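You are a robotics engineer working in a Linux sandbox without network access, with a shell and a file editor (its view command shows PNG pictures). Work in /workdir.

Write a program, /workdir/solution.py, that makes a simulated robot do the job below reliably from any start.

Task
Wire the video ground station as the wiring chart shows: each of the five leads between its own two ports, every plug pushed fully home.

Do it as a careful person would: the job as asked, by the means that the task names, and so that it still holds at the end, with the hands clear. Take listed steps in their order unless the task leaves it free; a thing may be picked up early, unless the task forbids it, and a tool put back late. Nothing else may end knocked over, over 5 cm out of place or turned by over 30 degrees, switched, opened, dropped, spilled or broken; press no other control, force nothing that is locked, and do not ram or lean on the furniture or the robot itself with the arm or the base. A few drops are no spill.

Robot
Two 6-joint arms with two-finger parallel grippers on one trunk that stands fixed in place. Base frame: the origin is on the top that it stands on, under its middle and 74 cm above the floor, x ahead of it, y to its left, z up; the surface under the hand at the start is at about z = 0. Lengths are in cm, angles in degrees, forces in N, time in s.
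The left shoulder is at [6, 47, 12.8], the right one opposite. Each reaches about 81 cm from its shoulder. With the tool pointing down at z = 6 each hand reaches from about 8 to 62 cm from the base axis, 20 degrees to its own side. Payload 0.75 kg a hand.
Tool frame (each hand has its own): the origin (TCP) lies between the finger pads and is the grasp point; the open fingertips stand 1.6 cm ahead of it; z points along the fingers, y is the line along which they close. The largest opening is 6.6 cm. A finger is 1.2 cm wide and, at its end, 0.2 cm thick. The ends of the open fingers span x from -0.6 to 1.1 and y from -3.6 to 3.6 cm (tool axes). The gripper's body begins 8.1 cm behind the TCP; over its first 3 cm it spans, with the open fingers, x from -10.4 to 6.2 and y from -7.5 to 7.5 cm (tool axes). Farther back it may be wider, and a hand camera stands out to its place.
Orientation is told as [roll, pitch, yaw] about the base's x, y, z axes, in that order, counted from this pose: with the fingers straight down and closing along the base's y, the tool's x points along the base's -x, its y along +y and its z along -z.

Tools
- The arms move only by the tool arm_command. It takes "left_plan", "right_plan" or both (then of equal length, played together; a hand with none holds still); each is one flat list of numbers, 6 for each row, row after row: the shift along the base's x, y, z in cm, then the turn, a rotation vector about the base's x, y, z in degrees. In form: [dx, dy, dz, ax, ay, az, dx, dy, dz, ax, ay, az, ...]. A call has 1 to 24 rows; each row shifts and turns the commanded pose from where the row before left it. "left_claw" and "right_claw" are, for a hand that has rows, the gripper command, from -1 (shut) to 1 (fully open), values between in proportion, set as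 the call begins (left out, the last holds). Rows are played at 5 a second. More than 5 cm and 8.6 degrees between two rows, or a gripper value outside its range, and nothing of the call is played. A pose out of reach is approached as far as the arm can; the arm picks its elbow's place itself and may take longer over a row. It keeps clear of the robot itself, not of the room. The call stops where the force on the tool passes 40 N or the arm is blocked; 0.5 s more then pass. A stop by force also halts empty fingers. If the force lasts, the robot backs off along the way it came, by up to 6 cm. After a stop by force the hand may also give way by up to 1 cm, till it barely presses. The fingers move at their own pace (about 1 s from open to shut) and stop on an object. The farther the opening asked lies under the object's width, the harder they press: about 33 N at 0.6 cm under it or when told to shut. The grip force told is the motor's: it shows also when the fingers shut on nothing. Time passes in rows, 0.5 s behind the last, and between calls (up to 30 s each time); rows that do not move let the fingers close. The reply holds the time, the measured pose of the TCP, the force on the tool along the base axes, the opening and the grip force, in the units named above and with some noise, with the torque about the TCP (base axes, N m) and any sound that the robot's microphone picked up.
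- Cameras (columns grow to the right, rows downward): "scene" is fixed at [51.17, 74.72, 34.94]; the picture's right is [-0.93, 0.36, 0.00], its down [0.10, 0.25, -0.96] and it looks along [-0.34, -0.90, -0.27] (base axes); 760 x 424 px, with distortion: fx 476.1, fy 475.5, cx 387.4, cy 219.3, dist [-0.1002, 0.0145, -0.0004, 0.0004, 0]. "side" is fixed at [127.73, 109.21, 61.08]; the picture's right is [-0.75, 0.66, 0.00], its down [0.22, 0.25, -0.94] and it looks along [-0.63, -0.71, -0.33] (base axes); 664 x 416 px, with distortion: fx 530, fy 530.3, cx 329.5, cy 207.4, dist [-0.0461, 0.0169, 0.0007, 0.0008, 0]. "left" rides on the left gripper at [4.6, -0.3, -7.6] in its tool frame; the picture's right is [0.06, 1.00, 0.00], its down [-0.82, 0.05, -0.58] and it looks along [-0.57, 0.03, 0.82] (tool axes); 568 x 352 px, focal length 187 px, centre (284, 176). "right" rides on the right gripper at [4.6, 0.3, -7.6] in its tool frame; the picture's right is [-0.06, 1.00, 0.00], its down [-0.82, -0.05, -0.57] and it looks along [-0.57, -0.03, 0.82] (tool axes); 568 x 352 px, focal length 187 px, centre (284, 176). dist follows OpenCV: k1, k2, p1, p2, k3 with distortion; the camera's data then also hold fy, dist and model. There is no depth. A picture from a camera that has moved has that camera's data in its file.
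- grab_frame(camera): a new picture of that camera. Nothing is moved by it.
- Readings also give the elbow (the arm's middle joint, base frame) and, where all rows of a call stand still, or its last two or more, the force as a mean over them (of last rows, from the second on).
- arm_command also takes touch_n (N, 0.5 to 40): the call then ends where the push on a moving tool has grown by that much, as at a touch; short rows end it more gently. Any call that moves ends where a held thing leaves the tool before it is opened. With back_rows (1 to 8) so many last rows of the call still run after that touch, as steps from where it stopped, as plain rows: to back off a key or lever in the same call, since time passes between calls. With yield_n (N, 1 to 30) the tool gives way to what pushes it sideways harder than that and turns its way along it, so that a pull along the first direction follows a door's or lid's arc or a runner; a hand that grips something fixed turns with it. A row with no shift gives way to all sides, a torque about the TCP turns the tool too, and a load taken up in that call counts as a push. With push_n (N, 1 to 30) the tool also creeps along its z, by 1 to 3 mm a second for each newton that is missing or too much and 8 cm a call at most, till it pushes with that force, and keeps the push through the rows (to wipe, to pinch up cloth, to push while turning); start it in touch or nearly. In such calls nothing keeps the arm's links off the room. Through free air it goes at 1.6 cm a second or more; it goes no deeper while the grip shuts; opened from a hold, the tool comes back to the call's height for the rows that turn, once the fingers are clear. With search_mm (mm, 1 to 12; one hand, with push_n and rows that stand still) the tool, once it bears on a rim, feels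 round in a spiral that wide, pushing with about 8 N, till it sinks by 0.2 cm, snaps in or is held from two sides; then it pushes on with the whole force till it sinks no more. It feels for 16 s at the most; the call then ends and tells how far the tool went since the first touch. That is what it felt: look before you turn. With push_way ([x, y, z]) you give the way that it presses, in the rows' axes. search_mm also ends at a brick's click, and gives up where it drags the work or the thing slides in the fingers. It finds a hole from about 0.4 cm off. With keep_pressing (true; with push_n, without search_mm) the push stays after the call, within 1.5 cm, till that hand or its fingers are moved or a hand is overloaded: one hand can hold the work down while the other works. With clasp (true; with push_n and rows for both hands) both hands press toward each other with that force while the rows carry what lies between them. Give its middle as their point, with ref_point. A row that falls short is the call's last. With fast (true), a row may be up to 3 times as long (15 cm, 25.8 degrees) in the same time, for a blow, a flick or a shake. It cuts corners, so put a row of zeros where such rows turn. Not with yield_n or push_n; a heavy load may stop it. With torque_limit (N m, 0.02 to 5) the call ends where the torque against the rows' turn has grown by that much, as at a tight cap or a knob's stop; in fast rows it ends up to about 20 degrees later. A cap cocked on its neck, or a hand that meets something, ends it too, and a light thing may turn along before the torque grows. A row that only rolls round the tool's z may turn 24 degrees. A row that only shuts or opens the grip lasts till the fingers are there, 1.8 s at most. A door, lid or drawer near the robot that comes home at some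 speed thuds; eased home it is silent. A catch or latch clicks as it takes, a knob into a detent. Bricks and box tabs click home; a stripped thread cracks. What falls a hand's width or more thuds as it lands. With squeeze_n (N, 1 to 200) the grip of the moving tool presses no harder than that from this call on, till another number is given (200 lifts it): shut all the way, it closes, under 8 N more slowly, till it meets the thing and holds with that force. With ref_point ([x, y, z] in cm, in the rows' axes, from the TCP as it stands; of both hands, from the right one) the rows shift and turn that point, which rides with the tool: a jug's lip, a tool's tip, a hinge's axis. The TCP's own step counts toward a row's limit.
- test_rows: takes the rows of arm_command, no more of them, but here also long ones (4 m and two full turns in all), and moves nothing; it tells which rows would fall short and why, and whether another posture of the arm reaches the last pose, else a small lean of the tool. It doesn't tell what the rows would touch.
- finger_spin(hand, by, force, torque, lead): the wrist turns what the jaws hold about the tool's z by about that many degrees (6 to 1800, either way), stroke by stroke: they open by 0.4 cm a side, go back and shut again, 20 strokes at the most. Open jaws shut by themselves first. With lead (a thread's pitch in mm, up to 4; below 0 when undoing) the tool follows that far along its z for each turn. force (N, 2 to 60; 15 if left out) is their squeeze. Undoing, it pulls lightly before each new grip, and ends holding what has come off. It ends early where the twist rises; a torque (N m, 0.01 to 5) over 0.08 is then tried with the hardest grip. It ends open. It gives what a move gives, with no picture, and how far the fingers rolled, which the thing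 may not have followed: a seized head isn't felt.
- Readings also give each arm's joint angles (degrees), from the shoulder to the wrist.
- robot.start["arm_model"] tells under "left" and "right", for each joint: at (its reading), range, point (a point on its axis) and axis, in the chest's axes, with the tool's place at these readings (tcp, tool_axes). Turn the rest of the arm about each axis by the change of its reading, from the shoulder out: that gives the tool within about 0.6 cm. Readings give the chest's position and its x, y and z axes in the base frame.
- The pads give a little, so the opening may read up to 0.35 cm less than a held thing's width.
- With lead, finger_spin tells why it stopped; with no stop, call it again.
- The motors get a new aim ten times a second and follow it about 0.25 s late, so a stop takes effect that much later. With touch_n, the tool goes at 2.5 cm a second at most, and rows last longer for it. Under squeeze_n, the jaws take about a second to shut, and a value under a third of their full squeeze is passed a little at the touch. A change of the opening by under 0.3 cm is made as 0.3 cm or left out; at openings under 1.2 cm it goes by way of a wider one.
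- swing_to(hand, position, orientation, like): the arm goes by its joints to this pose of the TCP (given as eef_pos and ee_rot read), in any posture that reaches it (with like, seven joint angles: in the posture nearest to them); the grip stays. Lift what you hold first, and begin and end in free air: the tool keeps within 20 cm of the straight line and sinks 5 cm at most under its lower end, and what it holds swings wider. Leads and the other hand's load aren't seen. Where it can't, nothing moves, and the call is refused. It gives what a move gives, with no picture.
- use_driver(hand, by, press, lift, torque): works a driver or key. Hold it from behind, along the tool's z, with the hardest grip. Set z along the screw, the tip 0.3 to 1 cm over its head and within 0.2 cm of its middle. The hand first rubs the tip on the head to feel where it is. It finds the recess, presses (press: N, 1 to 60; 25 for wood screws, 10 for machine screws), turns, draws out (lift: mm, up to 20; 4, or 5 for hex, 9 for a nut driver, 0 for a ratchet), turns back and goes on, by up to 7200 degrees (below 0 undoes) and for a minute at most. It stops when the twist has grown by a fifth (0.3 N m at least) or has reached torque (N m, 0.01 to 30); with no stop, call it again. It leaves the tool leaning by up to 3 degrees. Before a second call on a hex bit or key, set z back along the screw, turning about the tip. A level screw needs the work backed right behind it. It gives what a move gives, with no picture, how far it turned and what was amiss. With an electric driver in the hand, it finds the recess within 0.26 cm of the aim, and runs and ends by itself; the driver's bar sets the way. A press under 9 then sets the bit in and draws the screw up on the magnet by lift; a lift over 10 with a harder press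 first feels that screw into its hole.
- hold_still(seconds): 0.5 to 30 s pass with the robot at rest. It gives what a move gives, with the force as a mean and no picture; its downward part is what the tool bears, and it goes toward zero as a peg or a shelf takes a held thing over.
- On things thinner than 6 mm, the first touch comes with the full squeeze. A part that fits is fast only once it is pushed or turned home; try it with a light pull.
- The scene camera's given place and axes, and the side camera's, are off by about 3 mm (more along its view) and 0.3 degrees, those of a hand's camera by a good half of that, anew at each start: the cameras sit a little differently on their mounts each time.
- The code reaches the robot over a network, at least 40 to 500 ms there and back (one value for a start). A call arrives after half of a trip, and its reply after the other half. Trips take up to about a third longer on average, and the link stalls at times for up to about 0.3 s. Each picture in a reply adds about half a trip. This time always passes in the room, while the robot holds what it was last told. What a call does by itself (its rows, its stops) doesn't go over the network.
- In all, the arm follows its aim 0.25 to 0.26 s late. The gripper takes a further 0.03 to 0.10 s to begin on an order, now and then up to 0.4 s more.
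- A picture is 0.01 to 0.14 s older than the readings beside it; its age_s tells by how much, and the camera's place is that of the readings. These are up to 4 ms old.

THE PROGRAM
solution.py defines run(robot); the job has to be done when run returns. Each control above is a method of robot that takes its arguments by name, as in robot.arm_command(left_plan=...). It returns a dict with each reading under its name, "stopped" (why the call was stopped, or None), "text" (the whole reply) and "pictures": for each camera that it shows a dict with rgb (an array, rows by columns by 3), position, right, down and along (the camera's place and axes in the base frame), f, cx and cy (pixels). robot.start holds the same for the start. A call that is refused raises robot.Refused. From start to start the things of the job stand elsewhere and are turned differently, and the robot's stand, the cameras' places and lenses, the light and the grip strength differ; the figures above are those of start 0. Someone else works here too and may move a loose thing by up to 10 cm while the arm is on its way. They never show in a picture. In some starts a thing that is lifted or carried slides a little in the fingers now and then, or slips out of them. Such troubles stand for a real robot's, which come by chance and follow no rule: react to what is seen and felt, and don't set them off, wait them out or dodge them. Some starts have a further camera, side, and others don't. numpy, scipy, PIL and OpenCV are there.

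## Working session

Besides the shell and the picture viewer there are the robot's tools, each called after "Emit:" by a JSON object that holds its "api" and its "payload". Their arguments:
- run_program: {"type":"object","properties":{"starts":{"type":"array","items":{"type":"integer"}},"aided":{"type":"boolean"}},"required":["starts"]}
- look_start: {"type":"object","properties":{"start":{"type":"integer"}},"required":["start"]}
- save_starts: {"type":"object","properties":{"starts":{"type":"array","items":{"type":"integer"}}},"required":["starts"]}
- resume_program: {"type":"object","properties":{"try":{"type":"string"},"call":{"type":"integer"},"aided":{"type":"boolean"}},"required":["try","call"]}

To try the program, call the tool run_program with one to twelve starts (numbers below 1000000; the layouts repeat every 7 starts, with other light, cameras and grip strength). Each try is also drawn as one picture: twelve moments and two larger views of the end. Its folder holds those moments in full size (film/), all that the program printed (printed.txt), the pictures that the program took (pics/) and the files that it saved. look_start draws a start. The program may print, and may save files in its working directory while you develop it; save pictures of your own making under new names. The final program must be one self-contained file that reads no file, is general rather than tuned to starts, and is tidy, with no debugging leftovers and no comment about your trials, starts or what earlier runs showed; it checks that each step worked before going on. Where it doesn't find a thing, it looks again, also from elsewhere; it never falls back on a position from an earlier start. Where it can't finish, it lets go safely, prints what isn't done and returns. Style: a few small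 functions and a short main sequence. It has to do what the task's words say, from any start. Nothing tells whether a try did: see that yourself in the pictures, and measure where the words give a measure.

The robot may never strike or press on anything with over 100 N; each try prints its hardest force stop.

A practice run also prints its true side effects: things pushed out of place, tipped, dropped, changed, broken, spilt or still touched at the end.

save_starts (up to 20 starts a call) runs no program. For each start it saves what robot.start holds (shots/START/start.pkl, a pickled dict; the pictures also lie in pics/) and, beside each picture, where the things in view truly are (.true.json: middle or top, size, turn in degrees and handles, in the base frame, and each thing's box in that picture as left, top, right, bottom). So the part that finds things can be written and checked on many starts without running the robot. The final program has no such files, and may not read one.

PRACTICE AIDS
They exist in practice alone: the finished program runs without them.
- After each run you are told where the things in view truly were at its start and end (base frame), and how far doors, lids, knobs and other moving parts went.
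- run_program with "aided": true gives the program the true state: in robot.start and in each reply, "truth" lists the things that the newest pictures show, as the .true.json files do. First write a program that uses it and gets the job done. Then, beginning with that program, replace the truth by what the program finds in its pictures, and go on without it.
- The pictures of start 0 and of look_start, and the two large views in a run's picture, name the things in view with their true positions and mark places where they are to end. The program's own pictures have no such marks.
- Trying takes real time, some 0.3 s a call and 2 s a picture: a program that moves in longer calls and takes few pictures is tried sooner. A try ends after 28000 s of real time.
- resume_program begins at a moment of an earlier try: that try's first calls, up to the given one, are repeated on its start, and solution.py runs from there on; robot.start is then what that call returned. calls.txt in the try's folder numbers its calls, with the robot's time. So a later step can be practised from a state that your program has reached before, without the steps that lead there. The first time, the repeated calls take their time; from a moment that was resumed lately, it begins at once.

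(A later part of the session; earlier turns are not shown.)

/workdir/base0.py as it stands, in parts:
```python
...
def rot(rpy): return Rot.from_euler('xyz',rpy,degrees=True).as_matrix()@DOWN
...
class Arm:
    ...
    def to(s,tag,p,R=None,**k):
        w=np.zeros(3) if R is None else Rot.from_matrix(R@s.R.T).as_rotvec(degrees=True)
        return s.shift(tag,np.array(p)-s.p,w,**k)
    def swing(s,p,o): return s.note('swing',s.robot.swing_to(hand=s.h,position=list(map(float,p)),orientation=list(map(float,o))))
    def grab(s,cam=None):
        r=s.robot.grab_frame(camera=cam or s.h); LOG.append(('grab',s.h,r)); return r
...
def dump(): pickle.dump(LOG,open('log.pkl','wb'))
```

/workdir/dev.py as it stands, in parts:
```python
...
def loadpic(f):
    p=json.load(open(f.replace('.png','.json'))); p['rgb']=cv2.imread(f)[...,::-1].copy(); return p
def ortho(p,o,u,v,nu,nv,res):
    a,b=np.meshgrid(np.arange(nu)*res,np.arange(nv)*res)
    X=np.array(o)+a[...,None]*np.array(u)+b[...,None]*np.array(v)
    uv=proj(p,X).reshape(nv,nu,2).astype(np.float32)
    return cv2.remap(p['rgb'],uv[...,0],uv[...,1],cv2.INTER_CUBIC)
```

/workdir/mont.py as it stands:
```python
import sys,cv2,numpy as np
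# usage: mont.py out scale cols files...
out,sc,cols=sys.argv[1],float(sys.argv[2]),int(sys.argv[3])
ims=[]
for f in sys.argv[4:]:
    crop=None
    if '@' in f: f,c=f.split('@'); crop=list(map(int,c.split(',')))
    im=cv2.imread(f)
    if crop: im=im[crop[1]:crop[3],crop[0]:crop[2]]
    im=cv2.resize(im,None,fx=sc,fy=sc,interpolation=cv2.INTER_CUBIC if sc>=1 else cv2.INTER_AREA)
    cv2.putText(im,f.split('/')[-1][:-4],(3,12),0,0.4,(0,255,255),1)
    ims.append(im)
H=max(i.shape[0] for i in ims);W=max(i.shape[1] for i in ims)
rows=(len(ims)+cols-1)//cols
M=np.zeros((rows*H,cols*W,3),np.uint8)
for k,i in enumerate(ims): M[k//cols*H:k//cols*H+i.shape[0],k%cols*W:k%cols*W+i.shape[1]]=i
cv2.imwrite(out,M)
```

```bash
cd /workdir; head -36 runs/003_start1/printed.txt | sed -E "s/'name': 'yellow plug', //g; s/'size': \[[^]]*\], //g" | cut -c1-260; P=runs/003_start1/pics; ls $P | grep png | tr '\n' ' '; python3 mont.py v/a.png 1 3 $(ls $P/*_left.png | tail -n +2)
```

```text
swing      t=3.5 r p=[30.07, -34.9, 23.52] r=[0.6, -1.2, -179.8] F=[5.4, 3.0, 2.9] o=6.59 g=0.1  
swing      t=6.6 l p=[28.13, 14.95, 18.97] r=[-1.4, -0.9, -179.5] F=[4.8, -6.7, 2.4] o=6.59 g=0.0  
above      t=8.7 l p=[19.26, 14.8, 7.49] r=[1.2, -28.8, -164.5] F=[1.3, -1.4, 3.0] o=3.3 g=0.0  
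above      t=9.6 l p=[18.99, 14.78, 6.14] r=[-0.6, -30.2, -163.8] F=[-1.6, 1.9, 1.2] o=3.3 g=0.1  
above      t=10.9 l p=[19.46, 14.31, 3.8] r=[0.5, -29.8, -164.4] F=[1.4, -0.9, 2.4] o=3.3 g=0.1  
touch      t=13.1 l p=[19.49, 14.26, 2.58] r=[0.6, -30.0, -164.1] F=[1.6, -1.7, 0.3] o=3.3 g=0.1 stopped in row 6 (left hand): the force on the tool changed by as much as was asked; the commanded pose now lies on the row's line, as far along as the tool got ["
up         t=14.6 l p=[19.44, 14.31, 2.6] r=[0.5, -30.2, -164.2] F=[3.1, -3.8, -1.5] o=3.3 g=0.0  
shut       t=16.1 l p=[19.37, 14.4, 2.63] r=[0.3, -30.3, -164.1] F=[1.2, -1.3, 0.2] o=1.15 g=32.7  
[{'centre': [20.5, 8.5, 0.6], 'yaw': 106.0, 'tilt': 90, 'foot_top_z': [0.0, 1.3]}, {'centre': [18.9, 14.1, 0.7], 'yaw': 106.0, 'tilt': 90, 'foot_top_z': [0.0, 1.3]}]
up         t=17.5 l p=[19.17, 14.68, 4.95] r=[-1.0, -30.7, -163.3] F=[-0.3, -0.2, -5.2] o=1.15 g=33.6  
[{'centre': [20.5, 8.5, 0.6], 'yaw': 106.0, 'tilt': 90, 'foot_top_z': [0.0, 1.3]}, {'centre': [18.7, 14.4, 3.0], 'yaw': 106.0, 'tilt': 90, 'foot_top_z': [2.3, 3.6]}]
port       t=19.3 l p=[18.16, 13.58, 4.78] r=[1.2, -30.0, 179.9] F=[-2.9, 5.1, 0.3] o=1.15 g=33.3  
port       t=20.2 l p=[17.95, 13.6, 4.1] r=[-0.1, -29.9, 179.6] F=[-2.9, 4.5, 0.8] o=1.15 g=33.3  
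[{'centre': [20.5, 8.5, 0.6], 'yaw': 106.0, 'tilt': 90, 'foot_top_z': [0.0, 1.3]}, {'centre': [17.4, 13.3, 2.1], 'yaw': 90.0, 'tilt': 89, 'foot_top_z': [1.4, 2.7]}]
port       t=21.4 l p=[16.22, 13.38, 3.55] r=[-0.6, -30.0, -179.9] F=[4.5, -6.8, -1.9] o=1.15 g=33.0  
port       t=22.3 l p=[15.95, 13.52, 3.99] r=[0.0, -30.1, -179.7] F=[4.9, -5.6, -1.7] o=1.15 g=32.7  
[{'centre': [20.5, 8.5, 0.6], 'yaw': 105.0, 'tilt': 90, 'foot_top_z': [0.0, 1.3]}, {'centre': [15.4, 13.2, 2.0], 'yaw': 90.0, 'tilt': 90, 'foot_top_z': [1.3, 2.6]}]
small      t=23.4 l p=[15.87, 13.61, 4.01] r=[0.0, -30.1, -179.7] F=[3.5, -7.0, -1.6] o=1.15 g=32.9  
small      t=24.3 l p=[15.84, 13.72, 3.97] r=[0.1, -30.2, -179.9] F=[4.6, -5.9, -2.1] o=1.15 g=32.8  
small      t=25.2 l p=[15.82, 13.89, 4.01] r=[0.1, -30.2, -179.9] F=[3.8, -6.7, -3.1] o=1.15 g=33.4  
small      t=26.1 l p=[15.89, 13.93, 4.05] r=[0.2, -30.2, -179.9] F=[3.8, -5.8, -2.1] o=1.15 g=32.7  
small      t=27.0 l p=[15.9, 13.95, 4.05] r=[0.2, -30.2, -179.8] F=[2.6, -6.1, -2.2] o=1.15 g=32.6  
small      t=27.9 l p=[15.89, 13.95, 4.06] r=[0.2, -30.2, -179.8] F=[1.8, -1.4, -2.1] o=1.15 g=33.4  
small      t=28.8 l p=[15.89, 13.95, 4.07] r=[0.2, -30.1, -179.8] F=[0.9, -1.0, -2.6] o=1.15 g=33.1  
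small      t=29.6 l p=[15.9, 13.94, 4.08] r=[0.2, -30.1, -179.8] F=[0.1, 0.3, -1.8] o=1.15 g=32.7  
small      t=30.5 l p=[15.87, 13.92, 4.1] r=[0.2, -30.1, -179.8] F=[-0.4, 1.9, -0.1] o=1.15 g=33.1  
small      t=31.4 l p=[15.85, 13.89, 4.11] r=[0.2, -30.1, -179.8] F=[-0.9, 1.1, -0.8] o=1.15 g=33.3  
small      t=32.3 l p=[15.83, 13.87, 4.12] r=[0.2, -30.1, -179.7] F=[-1.6, 1.6, -1.3] o=1.15 g=33.0  
small      t=33.2 l p=[15.84, 13.84, 4.16] r=[0.2, -30.1, -179.7] F=[-1.9, 2.8, -2.0] o=1.15 g=33.2  
small      t=34.1 l p=[15.84, 13.81, 4.26] r=[0.1, -30.2, -179.7] F=[-1.4, 1.9, -2.8] o=1.15 g=32.5  
small      t=35.0 l p=[15.84, 13.81, 4.28] r=[0.1, -30.2, -179.6] F=[-0.8, -0.2, -2.6] o=1.15 g=32.6  
small      t=35.9 l p=[15.81, 13.85, 4.3] r=[-0.1, -30.3, -179.5] F=[-0.6, 0.7, -3.6] o=1.15 g=33.0  
small      t=36.7 l p=[15.81, 13.84, 4.32] r=[0.0, -30.3, -179.5] F=[0.4, -0.2, -3.3] o=1.15 g=32.9  
small      t=37.6 l p=[15.82, 13.82, 4.34] r=[0.0, -30.2, -179.5] F=[-0.6, 1.2, -2.7] o=1.15 g=33.0  
small      t=38.5 l p=[15.85, 13.75, 4.35] r=[0.1, -30.2, -179.6] F=[-1.2, 2.3, -0.5] o=1.15 g=32.6  
small      t=39.4 l p=[15.93, 13.69, 4.33] r=[0.4, -30.0, -179.7] F=[0.4, 1.1, -0.2] o=1.15 g=33.0  
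000_left.png 000_right.png 000_scene.png 000_side.png 006_left.png 008_left.png 011_left.png 012_scene.png 014_left.png 016_left.png 018_left.png 019_scene.png 022_left.png 025_left.png 051_left.png 052_scene.png 055_left.png 056_scene.png 
```

View /workdir/v/a.png

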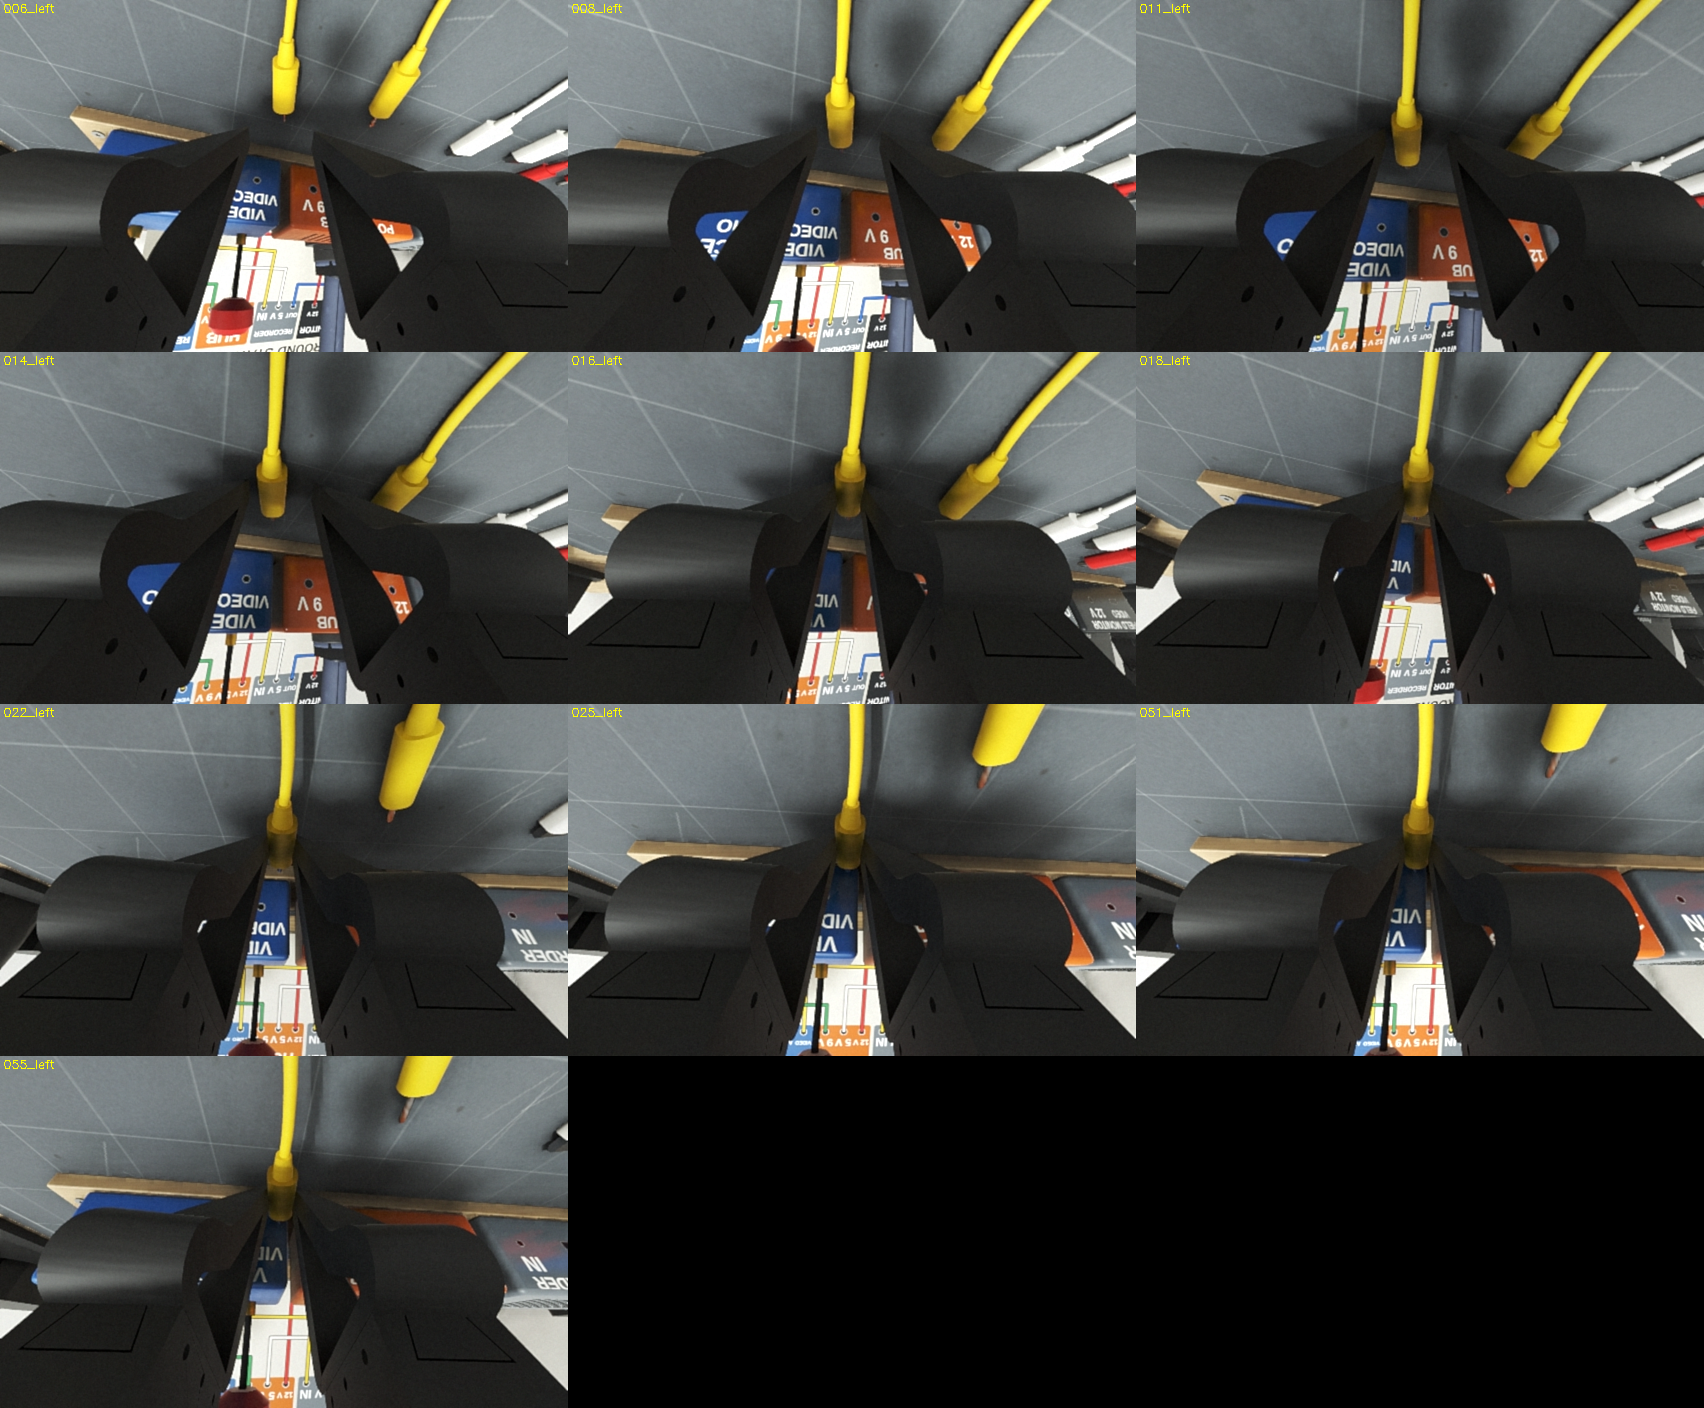

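```bash
cd /workdir; python3 -c "
from dev import *
st=pickle.load(open(f'shots/3/start.pkl','rb'))
p=st['pictures']['scene']
im=ortho(p,[-5,-45,0],[0,1,0],[1,0,0],1350,750,1/15)
im=np.clip((im.astype(float)-40)*2.2,0,255).astype(np.uint8)
for y in range(-40,45,5): cv2.putText(im,str(y),(int((y+45)*15)-8,745),0,.4,(255,0,0),1); cv2.line(im,(int((y+45)*15),715),(int((y+45)*15),730),(255,0,0))
for x in range(0,45,5): cv2.putText(im,str(x),(18,int((x+5)*15)+4),0,.4,(255,0,0),1); cv2.line(im,(0,int((x+5)*15)),(15,int((x+5)*15)),(255,0,0))
cv2.imwrite('v/a.png',im[...,::-1])
"; P=runs/002_start1/pics; python3 mont.py v/b.png 3 1 $P/021_left.png
```

```text
(no output)
```

View /workdir/v/a.png

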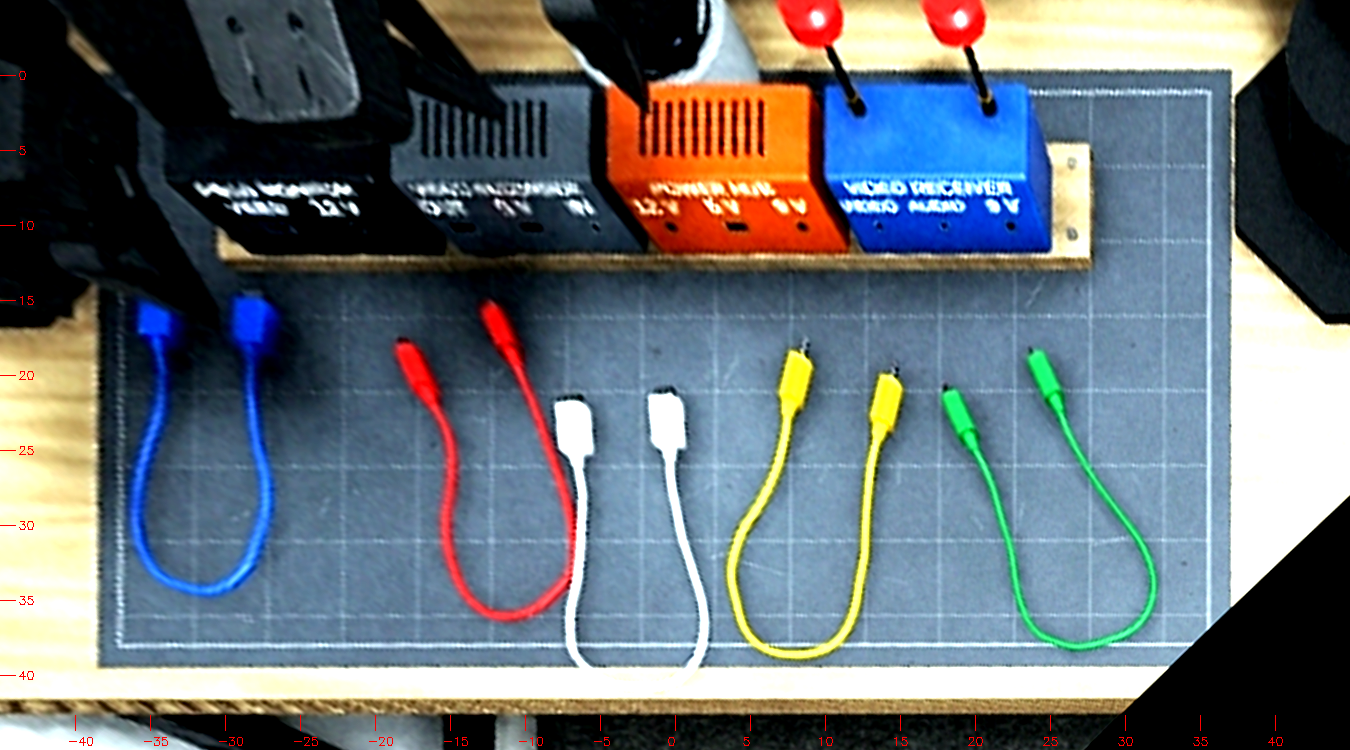

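View /workdir/v/b.png

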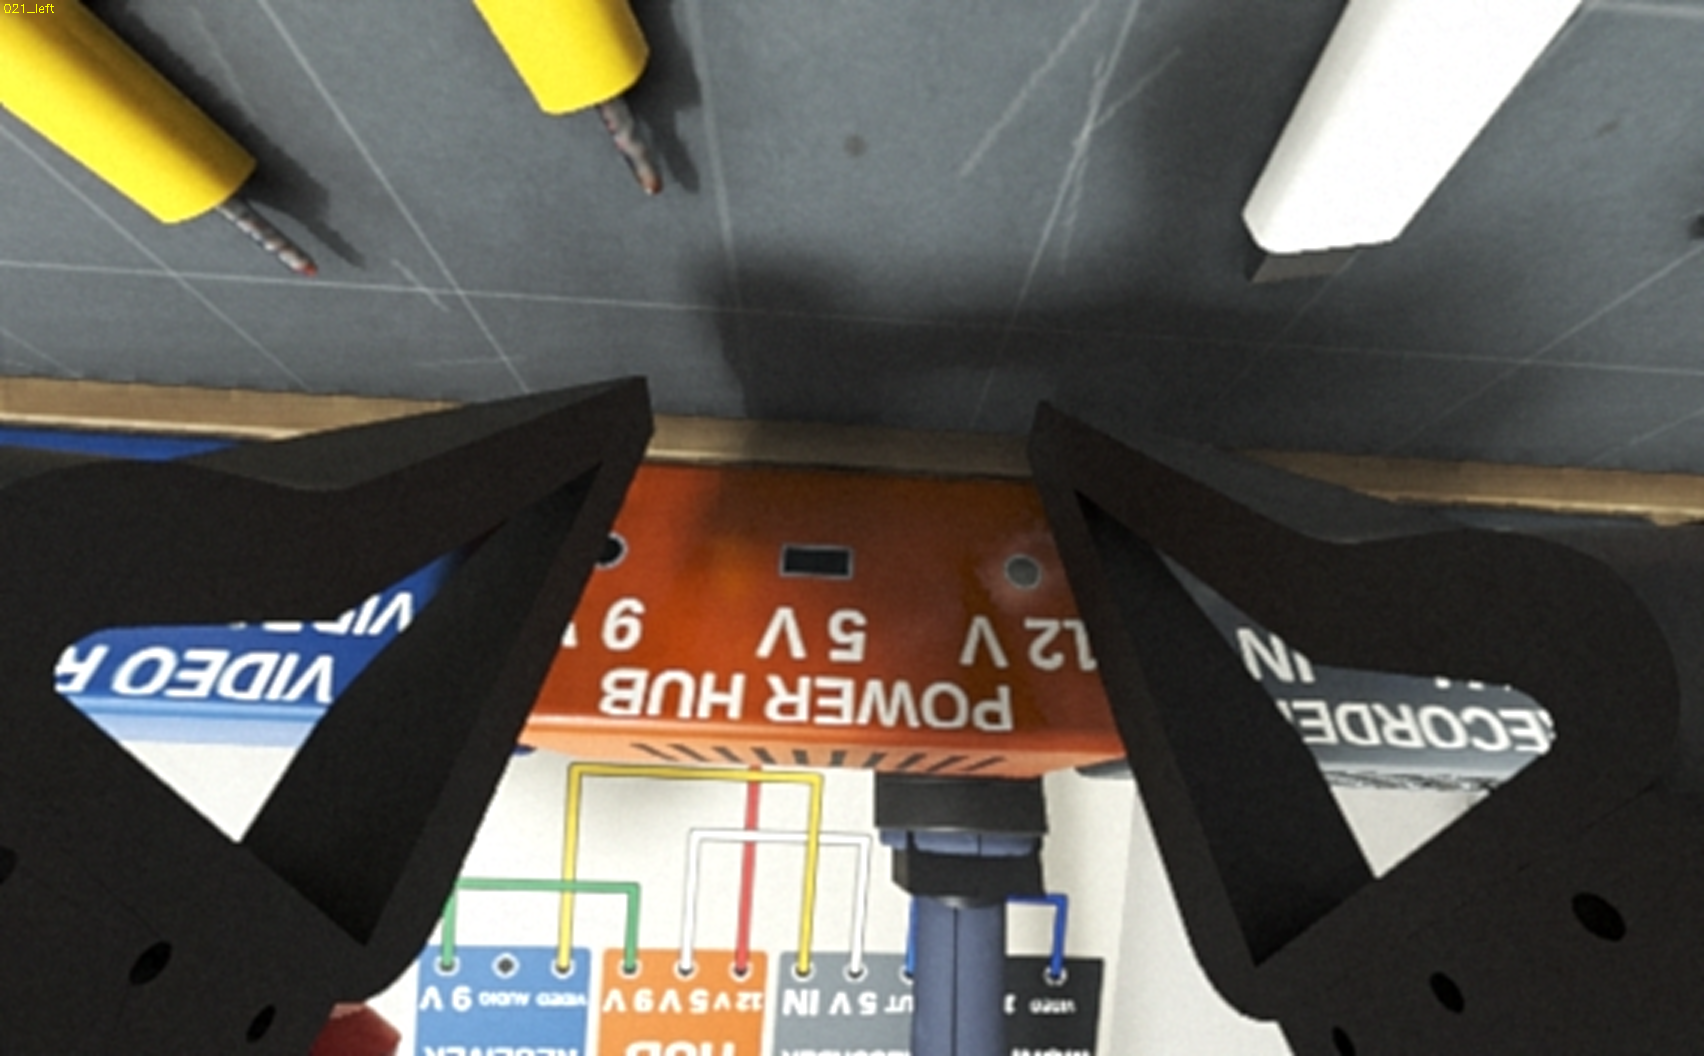

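```bash
cd /workdir; cat base0.py > solution.py; cat >> solution.py <<'EOF'
def run(robot):
    L=Arm(robot,'left'); Rr=Arm(robot,'right')
    T=robot.start['truth']
    Rr.swing([28,-38,22],[0,0,180]); L.swing([28,15,22],[0,0,180])
    for A,ys,cols in ((L,[22,14,6,-2],['green','yellow','white']),(Rr,[-26,-20,-12,-4],['blue','red'])):
        A.to('survey',[28,ys[1],20],rot([0,10,180])); A.grab()
        for y in ys:
            A.to('far',[20,y,9],rot([0,-25,180])); A.grab()
            A.to('near',[15.5,y,5.5],rot([0,-35,180])); A.grab()
        for c in cols:
            t=[t for t in T if t['name']==c+' plug'][0]; p=np.array(t['centre'])
            A.to('up',A.p+[3,0,4]);
            A.to('top',p+[0,0,6],rot([0,5,180+t['yaw']-90])) if p[0]>21 else A.to('top',p+[0,0,6],rot([0,-15,180+t['yaw']-90]))
            A.grab()
            A.to('top',p+[-2,0,4.5],rot([0,-25,180+t['yaw']-90])) if p[0]>17 else None; A.grab()
            A.to('up',[p[0]+3,p[1],9])
            s=1 if A is L else -1
            A.to('side',p+[1,-s*2.5,4.5],rot([0,-25,180+s*60])); A.grab()
            A.to('up',A.p+[2,0,4],rot([0,-25,180]))
        A.to('park',[28,38*(1 if A is L else -1),22],rot([0,0,180]))
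    dump()
EOF
```

```text
(no output)
```

Emit:
{"api": "run_program", "payload": {"starts": [4,5], "aided": true}}

```text
start 4: the program ran to its end; ended at 119 s after 84 calls; force stops 0; side effects: none; picture: runs/004_start4/film.png
truly, at the start (base frame, cm): blue lead middle [28.8, -26.5, 0.3]; blue plug middle [17.7, -27.3, 0.6], turned 78.0 degrees; blue plug middle [18.9, -21.3, 0.6], turned 78.0 degrees; red lead middle [35.3, -11.0, 0.3]; red plug middle [26.9, -18.3, 0.6], turned 114.0 degrees; red plug middle [24.3, -12.6, 0.6], turned 114.0 degrees; white lead middle [31.7, 2.5, 0.2]; white plug middle [24.1, -5.6, 0.5], turned 121.0 degrees; white plug middle [21.0, -0.3, 0.5], turned 121.0 degrees; yellow lead middle [34.2, 13.9, 0.3]; yellow plug middle [25.2, 6.9, 0.6], turned 112.0 degrees; yellow plug middle [22.9, 12.7, 0.6], turned 112.0 degrees; green lead middle [27.9, 26.7, 0.3]; green plug middle [16.9, 25.3, 0.6], turned 81.0 degrees; green plug middle [17.8, 31.4, 0.6], turned 81.0 degrees
truly, at the end (base frame, cm): blue lead middle [28.8, -26.5, 0.3]; blue plug middle [17.7, -27.3, 0.6], turned 78.0 degrees; blue plug middle [18.9, -21.3, 0.6], turned 78.0 degrees; red lead middle [35.3, -11.0, 0.3]; red plug middle [26.9, -18.3, 0.6], turned 114.0 degrees; red plug middle [24.3, -12.6, 0.6], turned 114.0 degrees; white lead middle [31.7, 2.5, 0.2]; white plug middle [24.1, -5.6, 0.5], turned 121.0 degrees; white plug middle [21.0, -0.3, 0.5], turned 121.0 degrees; yellow lead middle [34.2, 13.9, 0.3]; yellow plug middle [25.2, 6.9, 0.6], turned 112.0 degrees; yellow plug middle [22.9, 12.7, 0.6], turned 112.0 degrees; green lead middle [27.9, 26.7, 0.3]; green plug middle [16.9, 25.3, 0.6], turned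 81.0 degrees; green plug middle [17.8, 31.4, 0.6], turned 81.0 degrees
6.1, -159.6] F=[-1.8, 4.5, 2.2] o=6.59 g=0.0  ['left hand out of reach, approached as far as the arm can: row 6 (row 6: the arm is stretched; short by 0.5 cm and 5.0 degrees)']
park       t=69.1 l p=[28.17, 37.65, 22.57] r=[0.9, -0.7, 179.0] F=[4.6, -2.1, 1.1] o=6.59 g=0.2  
survey     t=71.5 r p=[27.7, -20.6, 19.69] r=[0.6, 10.0, -179.5] F=[-2.8, -4.3, -1.5] o=6.59 g=0.2  
far        t=74.2 r p=[20.43, -25.53, 9.63] r=[-0.6, -23.6, 179.7] F=[0.8, -0.1, 1.4] o=6.59 g=0.1  
near       t=76.1 r p=[15.49, -26.14, 5.52] r=[0.0, -35.1, 179.8] F=[2.0, 0.4, 2.6] o=6.59 g=0.0  
far        t=78.4 r p=[19.79, -20.27, 8.65] r=[0.2, -25.9, 180.0] F=[-3.4, -3.9, -1.7] o=6.59 g=0.0  
near       t=80.3 r p=[15.88, -19.69, 5.77] r=[-0.1, -34.1, -180.0] F=[0.6, 0.7, 3.6] o=6.59 g=0.0  
far        t=82.5 r p=[19.75, -12.23, 8.56] r=[0.3, -25.8, 179.8] F=[-3.2, -4.9, -0.7] o=6.59 g=0.0  
near       t=84.6 r p=[15.69, -11.87, 5.9] r=[-0.1, -34.4, -179.9] F=[0.4, 1.0, 2.8] o=6.59 g=0.0  
far        t=86.8 r p=[19.69, -4.13, 8.43] r=[0.4, -25.8, 179.8] F=[-3.3, -6.5, -0.8] o=6.59 g=0.0  
near       t=88.8 r p=[15.7, -3.76, 5.83] r=[-0.3, -34.1, 180.0] F=[1.1, 2.5, 2.2] o=6.59 g=0.1  
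up         t=90.6 r p=[18.46, -3.93, 9.24] r=[0.2, -34.8, 179.8] F=[-3.3, -5.0, -1.1] o=6.59 g=0.0  
top        t=93.4 r p=[17.66, -27.05, 7.19] r=[-0.1, -15.3, 168.3] F=[3.5, 3.5, 0.2] o=6.59 g=0.0  
top        t=95.2 r p=[15.97, -27.3, 5.47] r=[-1.0, -23.9, 168.3] F=[0.6, 0.5, 1.1] o=6.59 g=0.0  
up         t=97.2 r p=[20.35, -27.66, 8.63] r=[-0.4, -24.7, 167.7] F=[-4.4, -3.8, -0.2] o=6.59 g=0.0  
side       t=99.4 r p=[18.97, -24.63, 5.1] r=[0.3, -24.6, 120.4] F=[4.8, 2.7, -2.0] o=6.59 g=0.0  
up         t=102.4 r p=[20.7, -24.83, 9.15] r=[-0.4, -25.4, 179.3] F=[-3.4, -2.8, -0.5] o=6.59 g=0.1  
up         t=103.7 r p=[23.5, -24.63, 12.94] r=[-0.3, -25.4, 179.7] F=[-5.1, -3.2, -1.7] o=6.59 g=0.0  
top        t=105.5 r p=[27.22, -18.19, 6.96] r=[-0.3, 4.7, -155.9] F=[0.6, 1.7, 3.2] o=6.59 g=0.1  
top        t=107.7 r p=[24.73, -18.53, 4.74] r=[0.4, -24.8, -155.9] F=[-4.4, -4.3, -0.1] o=6.59 g=0.1  
up         t=109.7 r p=[29.82, -18.23, 8.86] r=[0.0, -25.2, -155.9] F=[-4.2, -3.5, -0.9] o=6.59 g=0.0  
side       t=112.7 r p=[28.3, -15.8, 4.8] r=[1.4, -23.7, 120.1] F=[4.6, 4.1, -2.1] o=6.59 g=0.0  
up         t=115.8 r p=[30.17, -15.85, 9.2] r=[-0.8, -26.1, 179.3] F=[-4.4, -3.4, -0.5] o=6.59 g=0.1  
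park       t=118.9 r p=[28.38, -37.58, 22.07] r=[-0.5, 0.0, -179.1] F=[4.2, 1.8, 2.0] o=6.59 g=0.0

start 5: the program ran to its end; ended at 92 s after 84 calls; force stops 0; side effects: none; picture: runs/004_start5/film.png
truly, at the start (base frame, cm): blue lead middle [36.5, -25.1, 0.2]; blue plug middle [25.8, -28.2, 0.6], turned 90.0 degrees; blue plug middle [25.8, -22.0, 0.6], turned 90.0 degrees; red lead middle [34.7, -11.9, 0.4]; red plug middle [25.0, -17.6, 0.6], turned 108.0 degrees; red plug middle [23.7, -12.0, 0.7], turned 104.0 degrees; white lead middle [27.9, -4.7, 0.2]; white plug middle [17.0, -2.8, 0.5], turned 63.0 degrees; white plug middle [19.6, 2.9, 0.5], turned 63.0 degrees; yellow lead middle [34.3, 13.8, 0.3]; yellow plug middle [23.8, 9.4, 0.6], turned 96.0 degrees; yellow plug middle [23.1, 15.6, 0.6], turned 96.0 degrees; green lead middle [29.4, 29.6, 0.3]; green plug middle [19.0, 25.6, 0.6], turned 94.0 degrees; green plug middle [18.5, 31.8, 0.6], turned 94.0 degrees
truly, at the end (base frame, cm): blue lead middle [36.5, -25.1, 0.2]; blue plug middle [25.8, -28.2, 0.6], turned 90.0 degrees; blue plug middle [25.8, -22.0, 0.6], turned 90.0 degrees; red lead middle [34.7, -11.9, 0.4]; red plug middle [25.0, -17.6, 0.6], turned 108.0 degrees; red plug middle [23.7, -12.0, 0.7], turned 104.0 degrees; white lead middle [27.9, -4.7, 0.2]; white plug middle [17.0, -2.8, 0.5], turned 63.0 degrees; white plug middle [19.6, 2.9, 0.5], turned 63.0 degrees; yellow lead middle [34.3, 13.8, 0.3]; yellow plug middle [23.8, 9.4, 0.6], turned 96.0 degrees; yellow plug middle [23.1, 15.6, 0.6], turned 96.0 degrees; green lead middle [29.4, 29.6, 0.3]; green plug middle [19.0, 25.6, 0.6], turned 94.0 degrees; green plug middle [18.5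, 31.8, 0.6], turned 94.0 degrees
9, -5.11, 3.79] r=[-0.8, -22.9, -120.3] F=[3.4, -10.0, -2.2] o=6.59 g=0.0  
up         t=49.1 l p=[19.96, -5.35, 8.98] r=[0.6, -26.8, -179.4] F=[-5.4, 10.5, -0.9] o=6.59 g=0.1  
park       t=53.6 l p=[28.29, 37.59, 22.58] r=[0.5, -0.6, 178.9] F=[4.4, -2.4, 2.1] o=6.59 g=0.0  
survey     t=55.9 r p=[27.52, -20.25, 19.72] r=[0.5, 10.0, -179.9] F=[-2.9, -3.5, -2.8] o=6.59 g=0.1  
far        t=57.8 r p=[20.38, -25.95, 9.69] r=[-0.6, -24.1, -179.9] F=[0.5, 0.0, 1.9] o=6.59 g=0.0  
near       t=59.1 r p=[15.57, -26.01, 5.43] r=[0.4, -34.9, 179.3] F=[1.3, 0.5, 2.7] o=6.59 g=0.1  
far        t=60.6 r p=[19.88, -20.34, 8.38] r=[-0.1, -25.8, 180.0] F=[-3.3, -3.7, -0.4] o=6.59 g=0.1  
near       t=61.9 r p=[15.9, -19.74, 6.06] r=[-0.2, -34.2, -179.6] F=[0.7, 0.7, 2.9] o=6.59 g=0.0  
far        t=63.4 r p=[19.6, -12.25, 8.57] r=[0.5, -25.9, 179.7] F=[-3.2, -5.6, -0.3] o=6.59 g=0.0  
near       t=64.7 r p=[15.72, -11.77, 5.85] r=[-0.3, -34.1, -179.9] F=[1.3, 1.3, 2.7] o=6.59 g=0.0  
far        t=66.1 r p=[19.73, -4.22, 8.26] r=[0.6, -25.8, 179.8] F=[-3.2, -6.1, -1.2] o=6.59 g=0.1  
near       t=67.4 r p=[15.8, -3.65, 6.0] r=[-0.4, -34.2, 180.0] F=[0.1, 1.4, 2.8] o=6.59 g=0.1  
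up         t=68.5 r p=[18.42, -4.06, 8.86] r=[0.9, -35.3, 179.3] F=[-1.7, -2.5, -2.8] o=6.59 g=0.1  
top        t=71.3 r p=[25.85, -27.69, 7.61] r=[-0.6, 4.9, -178.8] F=[3.7, 3.3, -0.4] o=6.59 g=0.1  
top        t=72.8 r p=[23.77, -28.65, 5.13] r=[0.2, -24.3, 179.6] F=[-3.0, -2.7, -0.2] o=6.59 g=0.1  
up         t=74.1 r p=[28.82, -28.14, 8.92] r=[0.0, -24.7, 179.5] F=[-4.7, -2.5, 0.1] o=6.59 g=0.1  
side       t=76.2 r p=[26.98, -25.53, 5.11] r=[0.5, -24.2, 120.2] F=[5.3, 2.7, -1.4] o=6.59 g=0.0  
up         t=78.5 r p=[28.79, -25.58, 9.2] r=[-0.5, -25.8, 179.2] F=[-4.0, -3.0, -1.1] o=6.59 g=0.0  
up         t=79.5 r p=[31.51, -25.31, 13.23] r=[-0.6, -25.9, 179.9] F=[-5.2, -4.3, -0.9] o=6.59 g=0.1  
top        t=81.1 r p=[25.33, -17.68, 6.23] r=[0.2, 4.7, -161.9] F=[3.2, 5.1, -0.8] o=6.59 g=0.2  
top        t=82.6 r p=[23.04, -17.79, 5.45] r=[0.1, -24.4, -162.1] F=[-3.2, -4.9, -0.6] o=6.59 g=0.1  
up         t=83.9 r p=[27.98, -17.47, 8.92] r=[-0.2, -24.7, -162.2] F=[-4.7, -5.1, 0.0] o=6.59 g=0.0  
side       t=86.5 r p=[26.28, -15.18, 4.79] r=[0.9, -23.8, 120.2] F=[5.3, 4.1, -2.7] o=6.59 g=0.0  
up         t=88.7 r p=[28.03, -15.26, 8.97] r=[-0.4, -26.0, 179.2] F=[-5.1, -4.2, -0.7] o=6.59 g=0.1  
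park       t=91.5 r p=[28.33, -37.44, 22.2] r=[-0.4, 0.1, -179.4] F=[3.4, 1.8, 2.3] o=6.59 g=0.0
```

```bash
cd /workdir; ls -l --time-style=full-iso runs/*/log.pkl; grep -h stopped runs/004*/printed.txt runs/005*/printed.txt | cut -c1-250
```

```text
-rw-r--r-- 1 agent agent 11517814 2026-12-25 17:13:23.980543525 +0000 runs/002_start1/log.pkl
-rw-r--r-- 1 agent agent 10063613 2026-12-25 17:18:07.544557081 +0000 runs/003_start1/log.pkl
-rw-r--r-- 1 agent agent 20114190 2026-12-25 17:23:55.396573711 +0000 runs/004_start4/log.pkl
-rw-r--r-- 1 agent agent 20114293 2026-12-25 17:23:33.356572657 +0000 runs/004_start5/log.pklgrep: runs/005*/printed.txt: No such file or directory
```

```bash
cd /workdir; python3 -c "import cv2,scipy,numpy;print(cv2.__version__,scipy.__version__,numpy.__version__)"; cat > loc.py <<'EOF'
import numpy as np, cv2
from scipy.spatial.transform import Rotation as Rot
from scipy import ndimage as ndi

def grid_marks(rgb):
    im=rgb.astype(np.float32)
    g=np.log(im.mean(2)+12)
    d=lambda oy,ox: ndi.gaussian_filter(g,1.15,order=(oy,ox))
    gx,gy,xx,xy,yy=d(0,1),d(1,0),d(0,2),d(1,1),d(2,0)
    root=np.hypot((xx-yy)/2,xy); bend=root-(xx+yy)/2
    xx2,xy2,yy2=(ndi.gaussian_filter(a,1.5) for a in (xx*np.maximum(bend,0),xy*np.maximum(bend,0),yy*np.maximum(bend,0)))
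    ang=0.5*np.arctan2(-2*xy2,yy2-xx2); nx,ny=np.cos(ang),np.sin(ang)
    t=(gx*nx+gy*ny)/np.maximum(bend,1e-6)
    soft=cv2.GaussianBlur(im,(0,0),1.0)
    sat=(soft.max(2)-soft.min(2))/(soft.max(2)+10)
    gs=ndi.gaussian_filter(g,1.0)
    span=ndi.maximum_filter(gs,7)-ndi.minimum_filter(gs,7)
    ok=(bend>0.006)&(np.abs(t)<0.6)&(ndi.maximum_filter(sat,5)<0.33)&(span<0.5)&(np.abs(root+(xx+yy)/2)<0.6*bend)
    lab,n=ndi.label(ok,np.ones((3,3)))
    ok&=np.bincount(lab.ravel())[lab]>=7
    ok[:3]=ok[-3:]=False; ok[:,:3]=ok[:,-3:]=False
    v,u=np.nonzero(ok); n=np.c_[nx[ok],ny[ok]]
    return np.c_[u,v]+t[ok][:,None]*n,n,bend[ok]
EOF
python3 -c "
from dev import *; from loc import *
import glob,time
fs=sorted(glob.glob('runs/004_start4/pics/*_left.png'))[1:4]+sorted(glob.glob('runs/004_start5/pics/*_right.png'))[1:4]+['runs/003_start1/pics/025_left.png','runs/003_start1/pics/016_left.png','runs/003_start1/pics/055_left.png']
out=[]
for f in fs:
    p=loadpic(f); t=time.time(); uv,n,b=grid_marks(p['rgb']); print(len(uv),time.time()-t)
    im=p['rgb'].copy()
    for (u,v),bb in zip(uv,b): im[int(round(v)),int(round(u))]=(255,0,255) if bb>0.012 else (0,255,255)
    out.append(im)
cv2.imwrite('v/a.png',np.vstack([np.hstack(out[i:i+3]) for i in (0,3,6)])[...,::-1])
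"
```

```text
4.12.0 1.16.1 2.3.5
8994 0.08323359489440918
9945 0.05932331085205078
10486 0.05803084373474121
12298 0.05953097343444824
13605 0.0643153190612793
14996 0.06546211242675781
13202 0.060141801834106445
12915 0.057498931884765625
12905 0.056708335876464844
```

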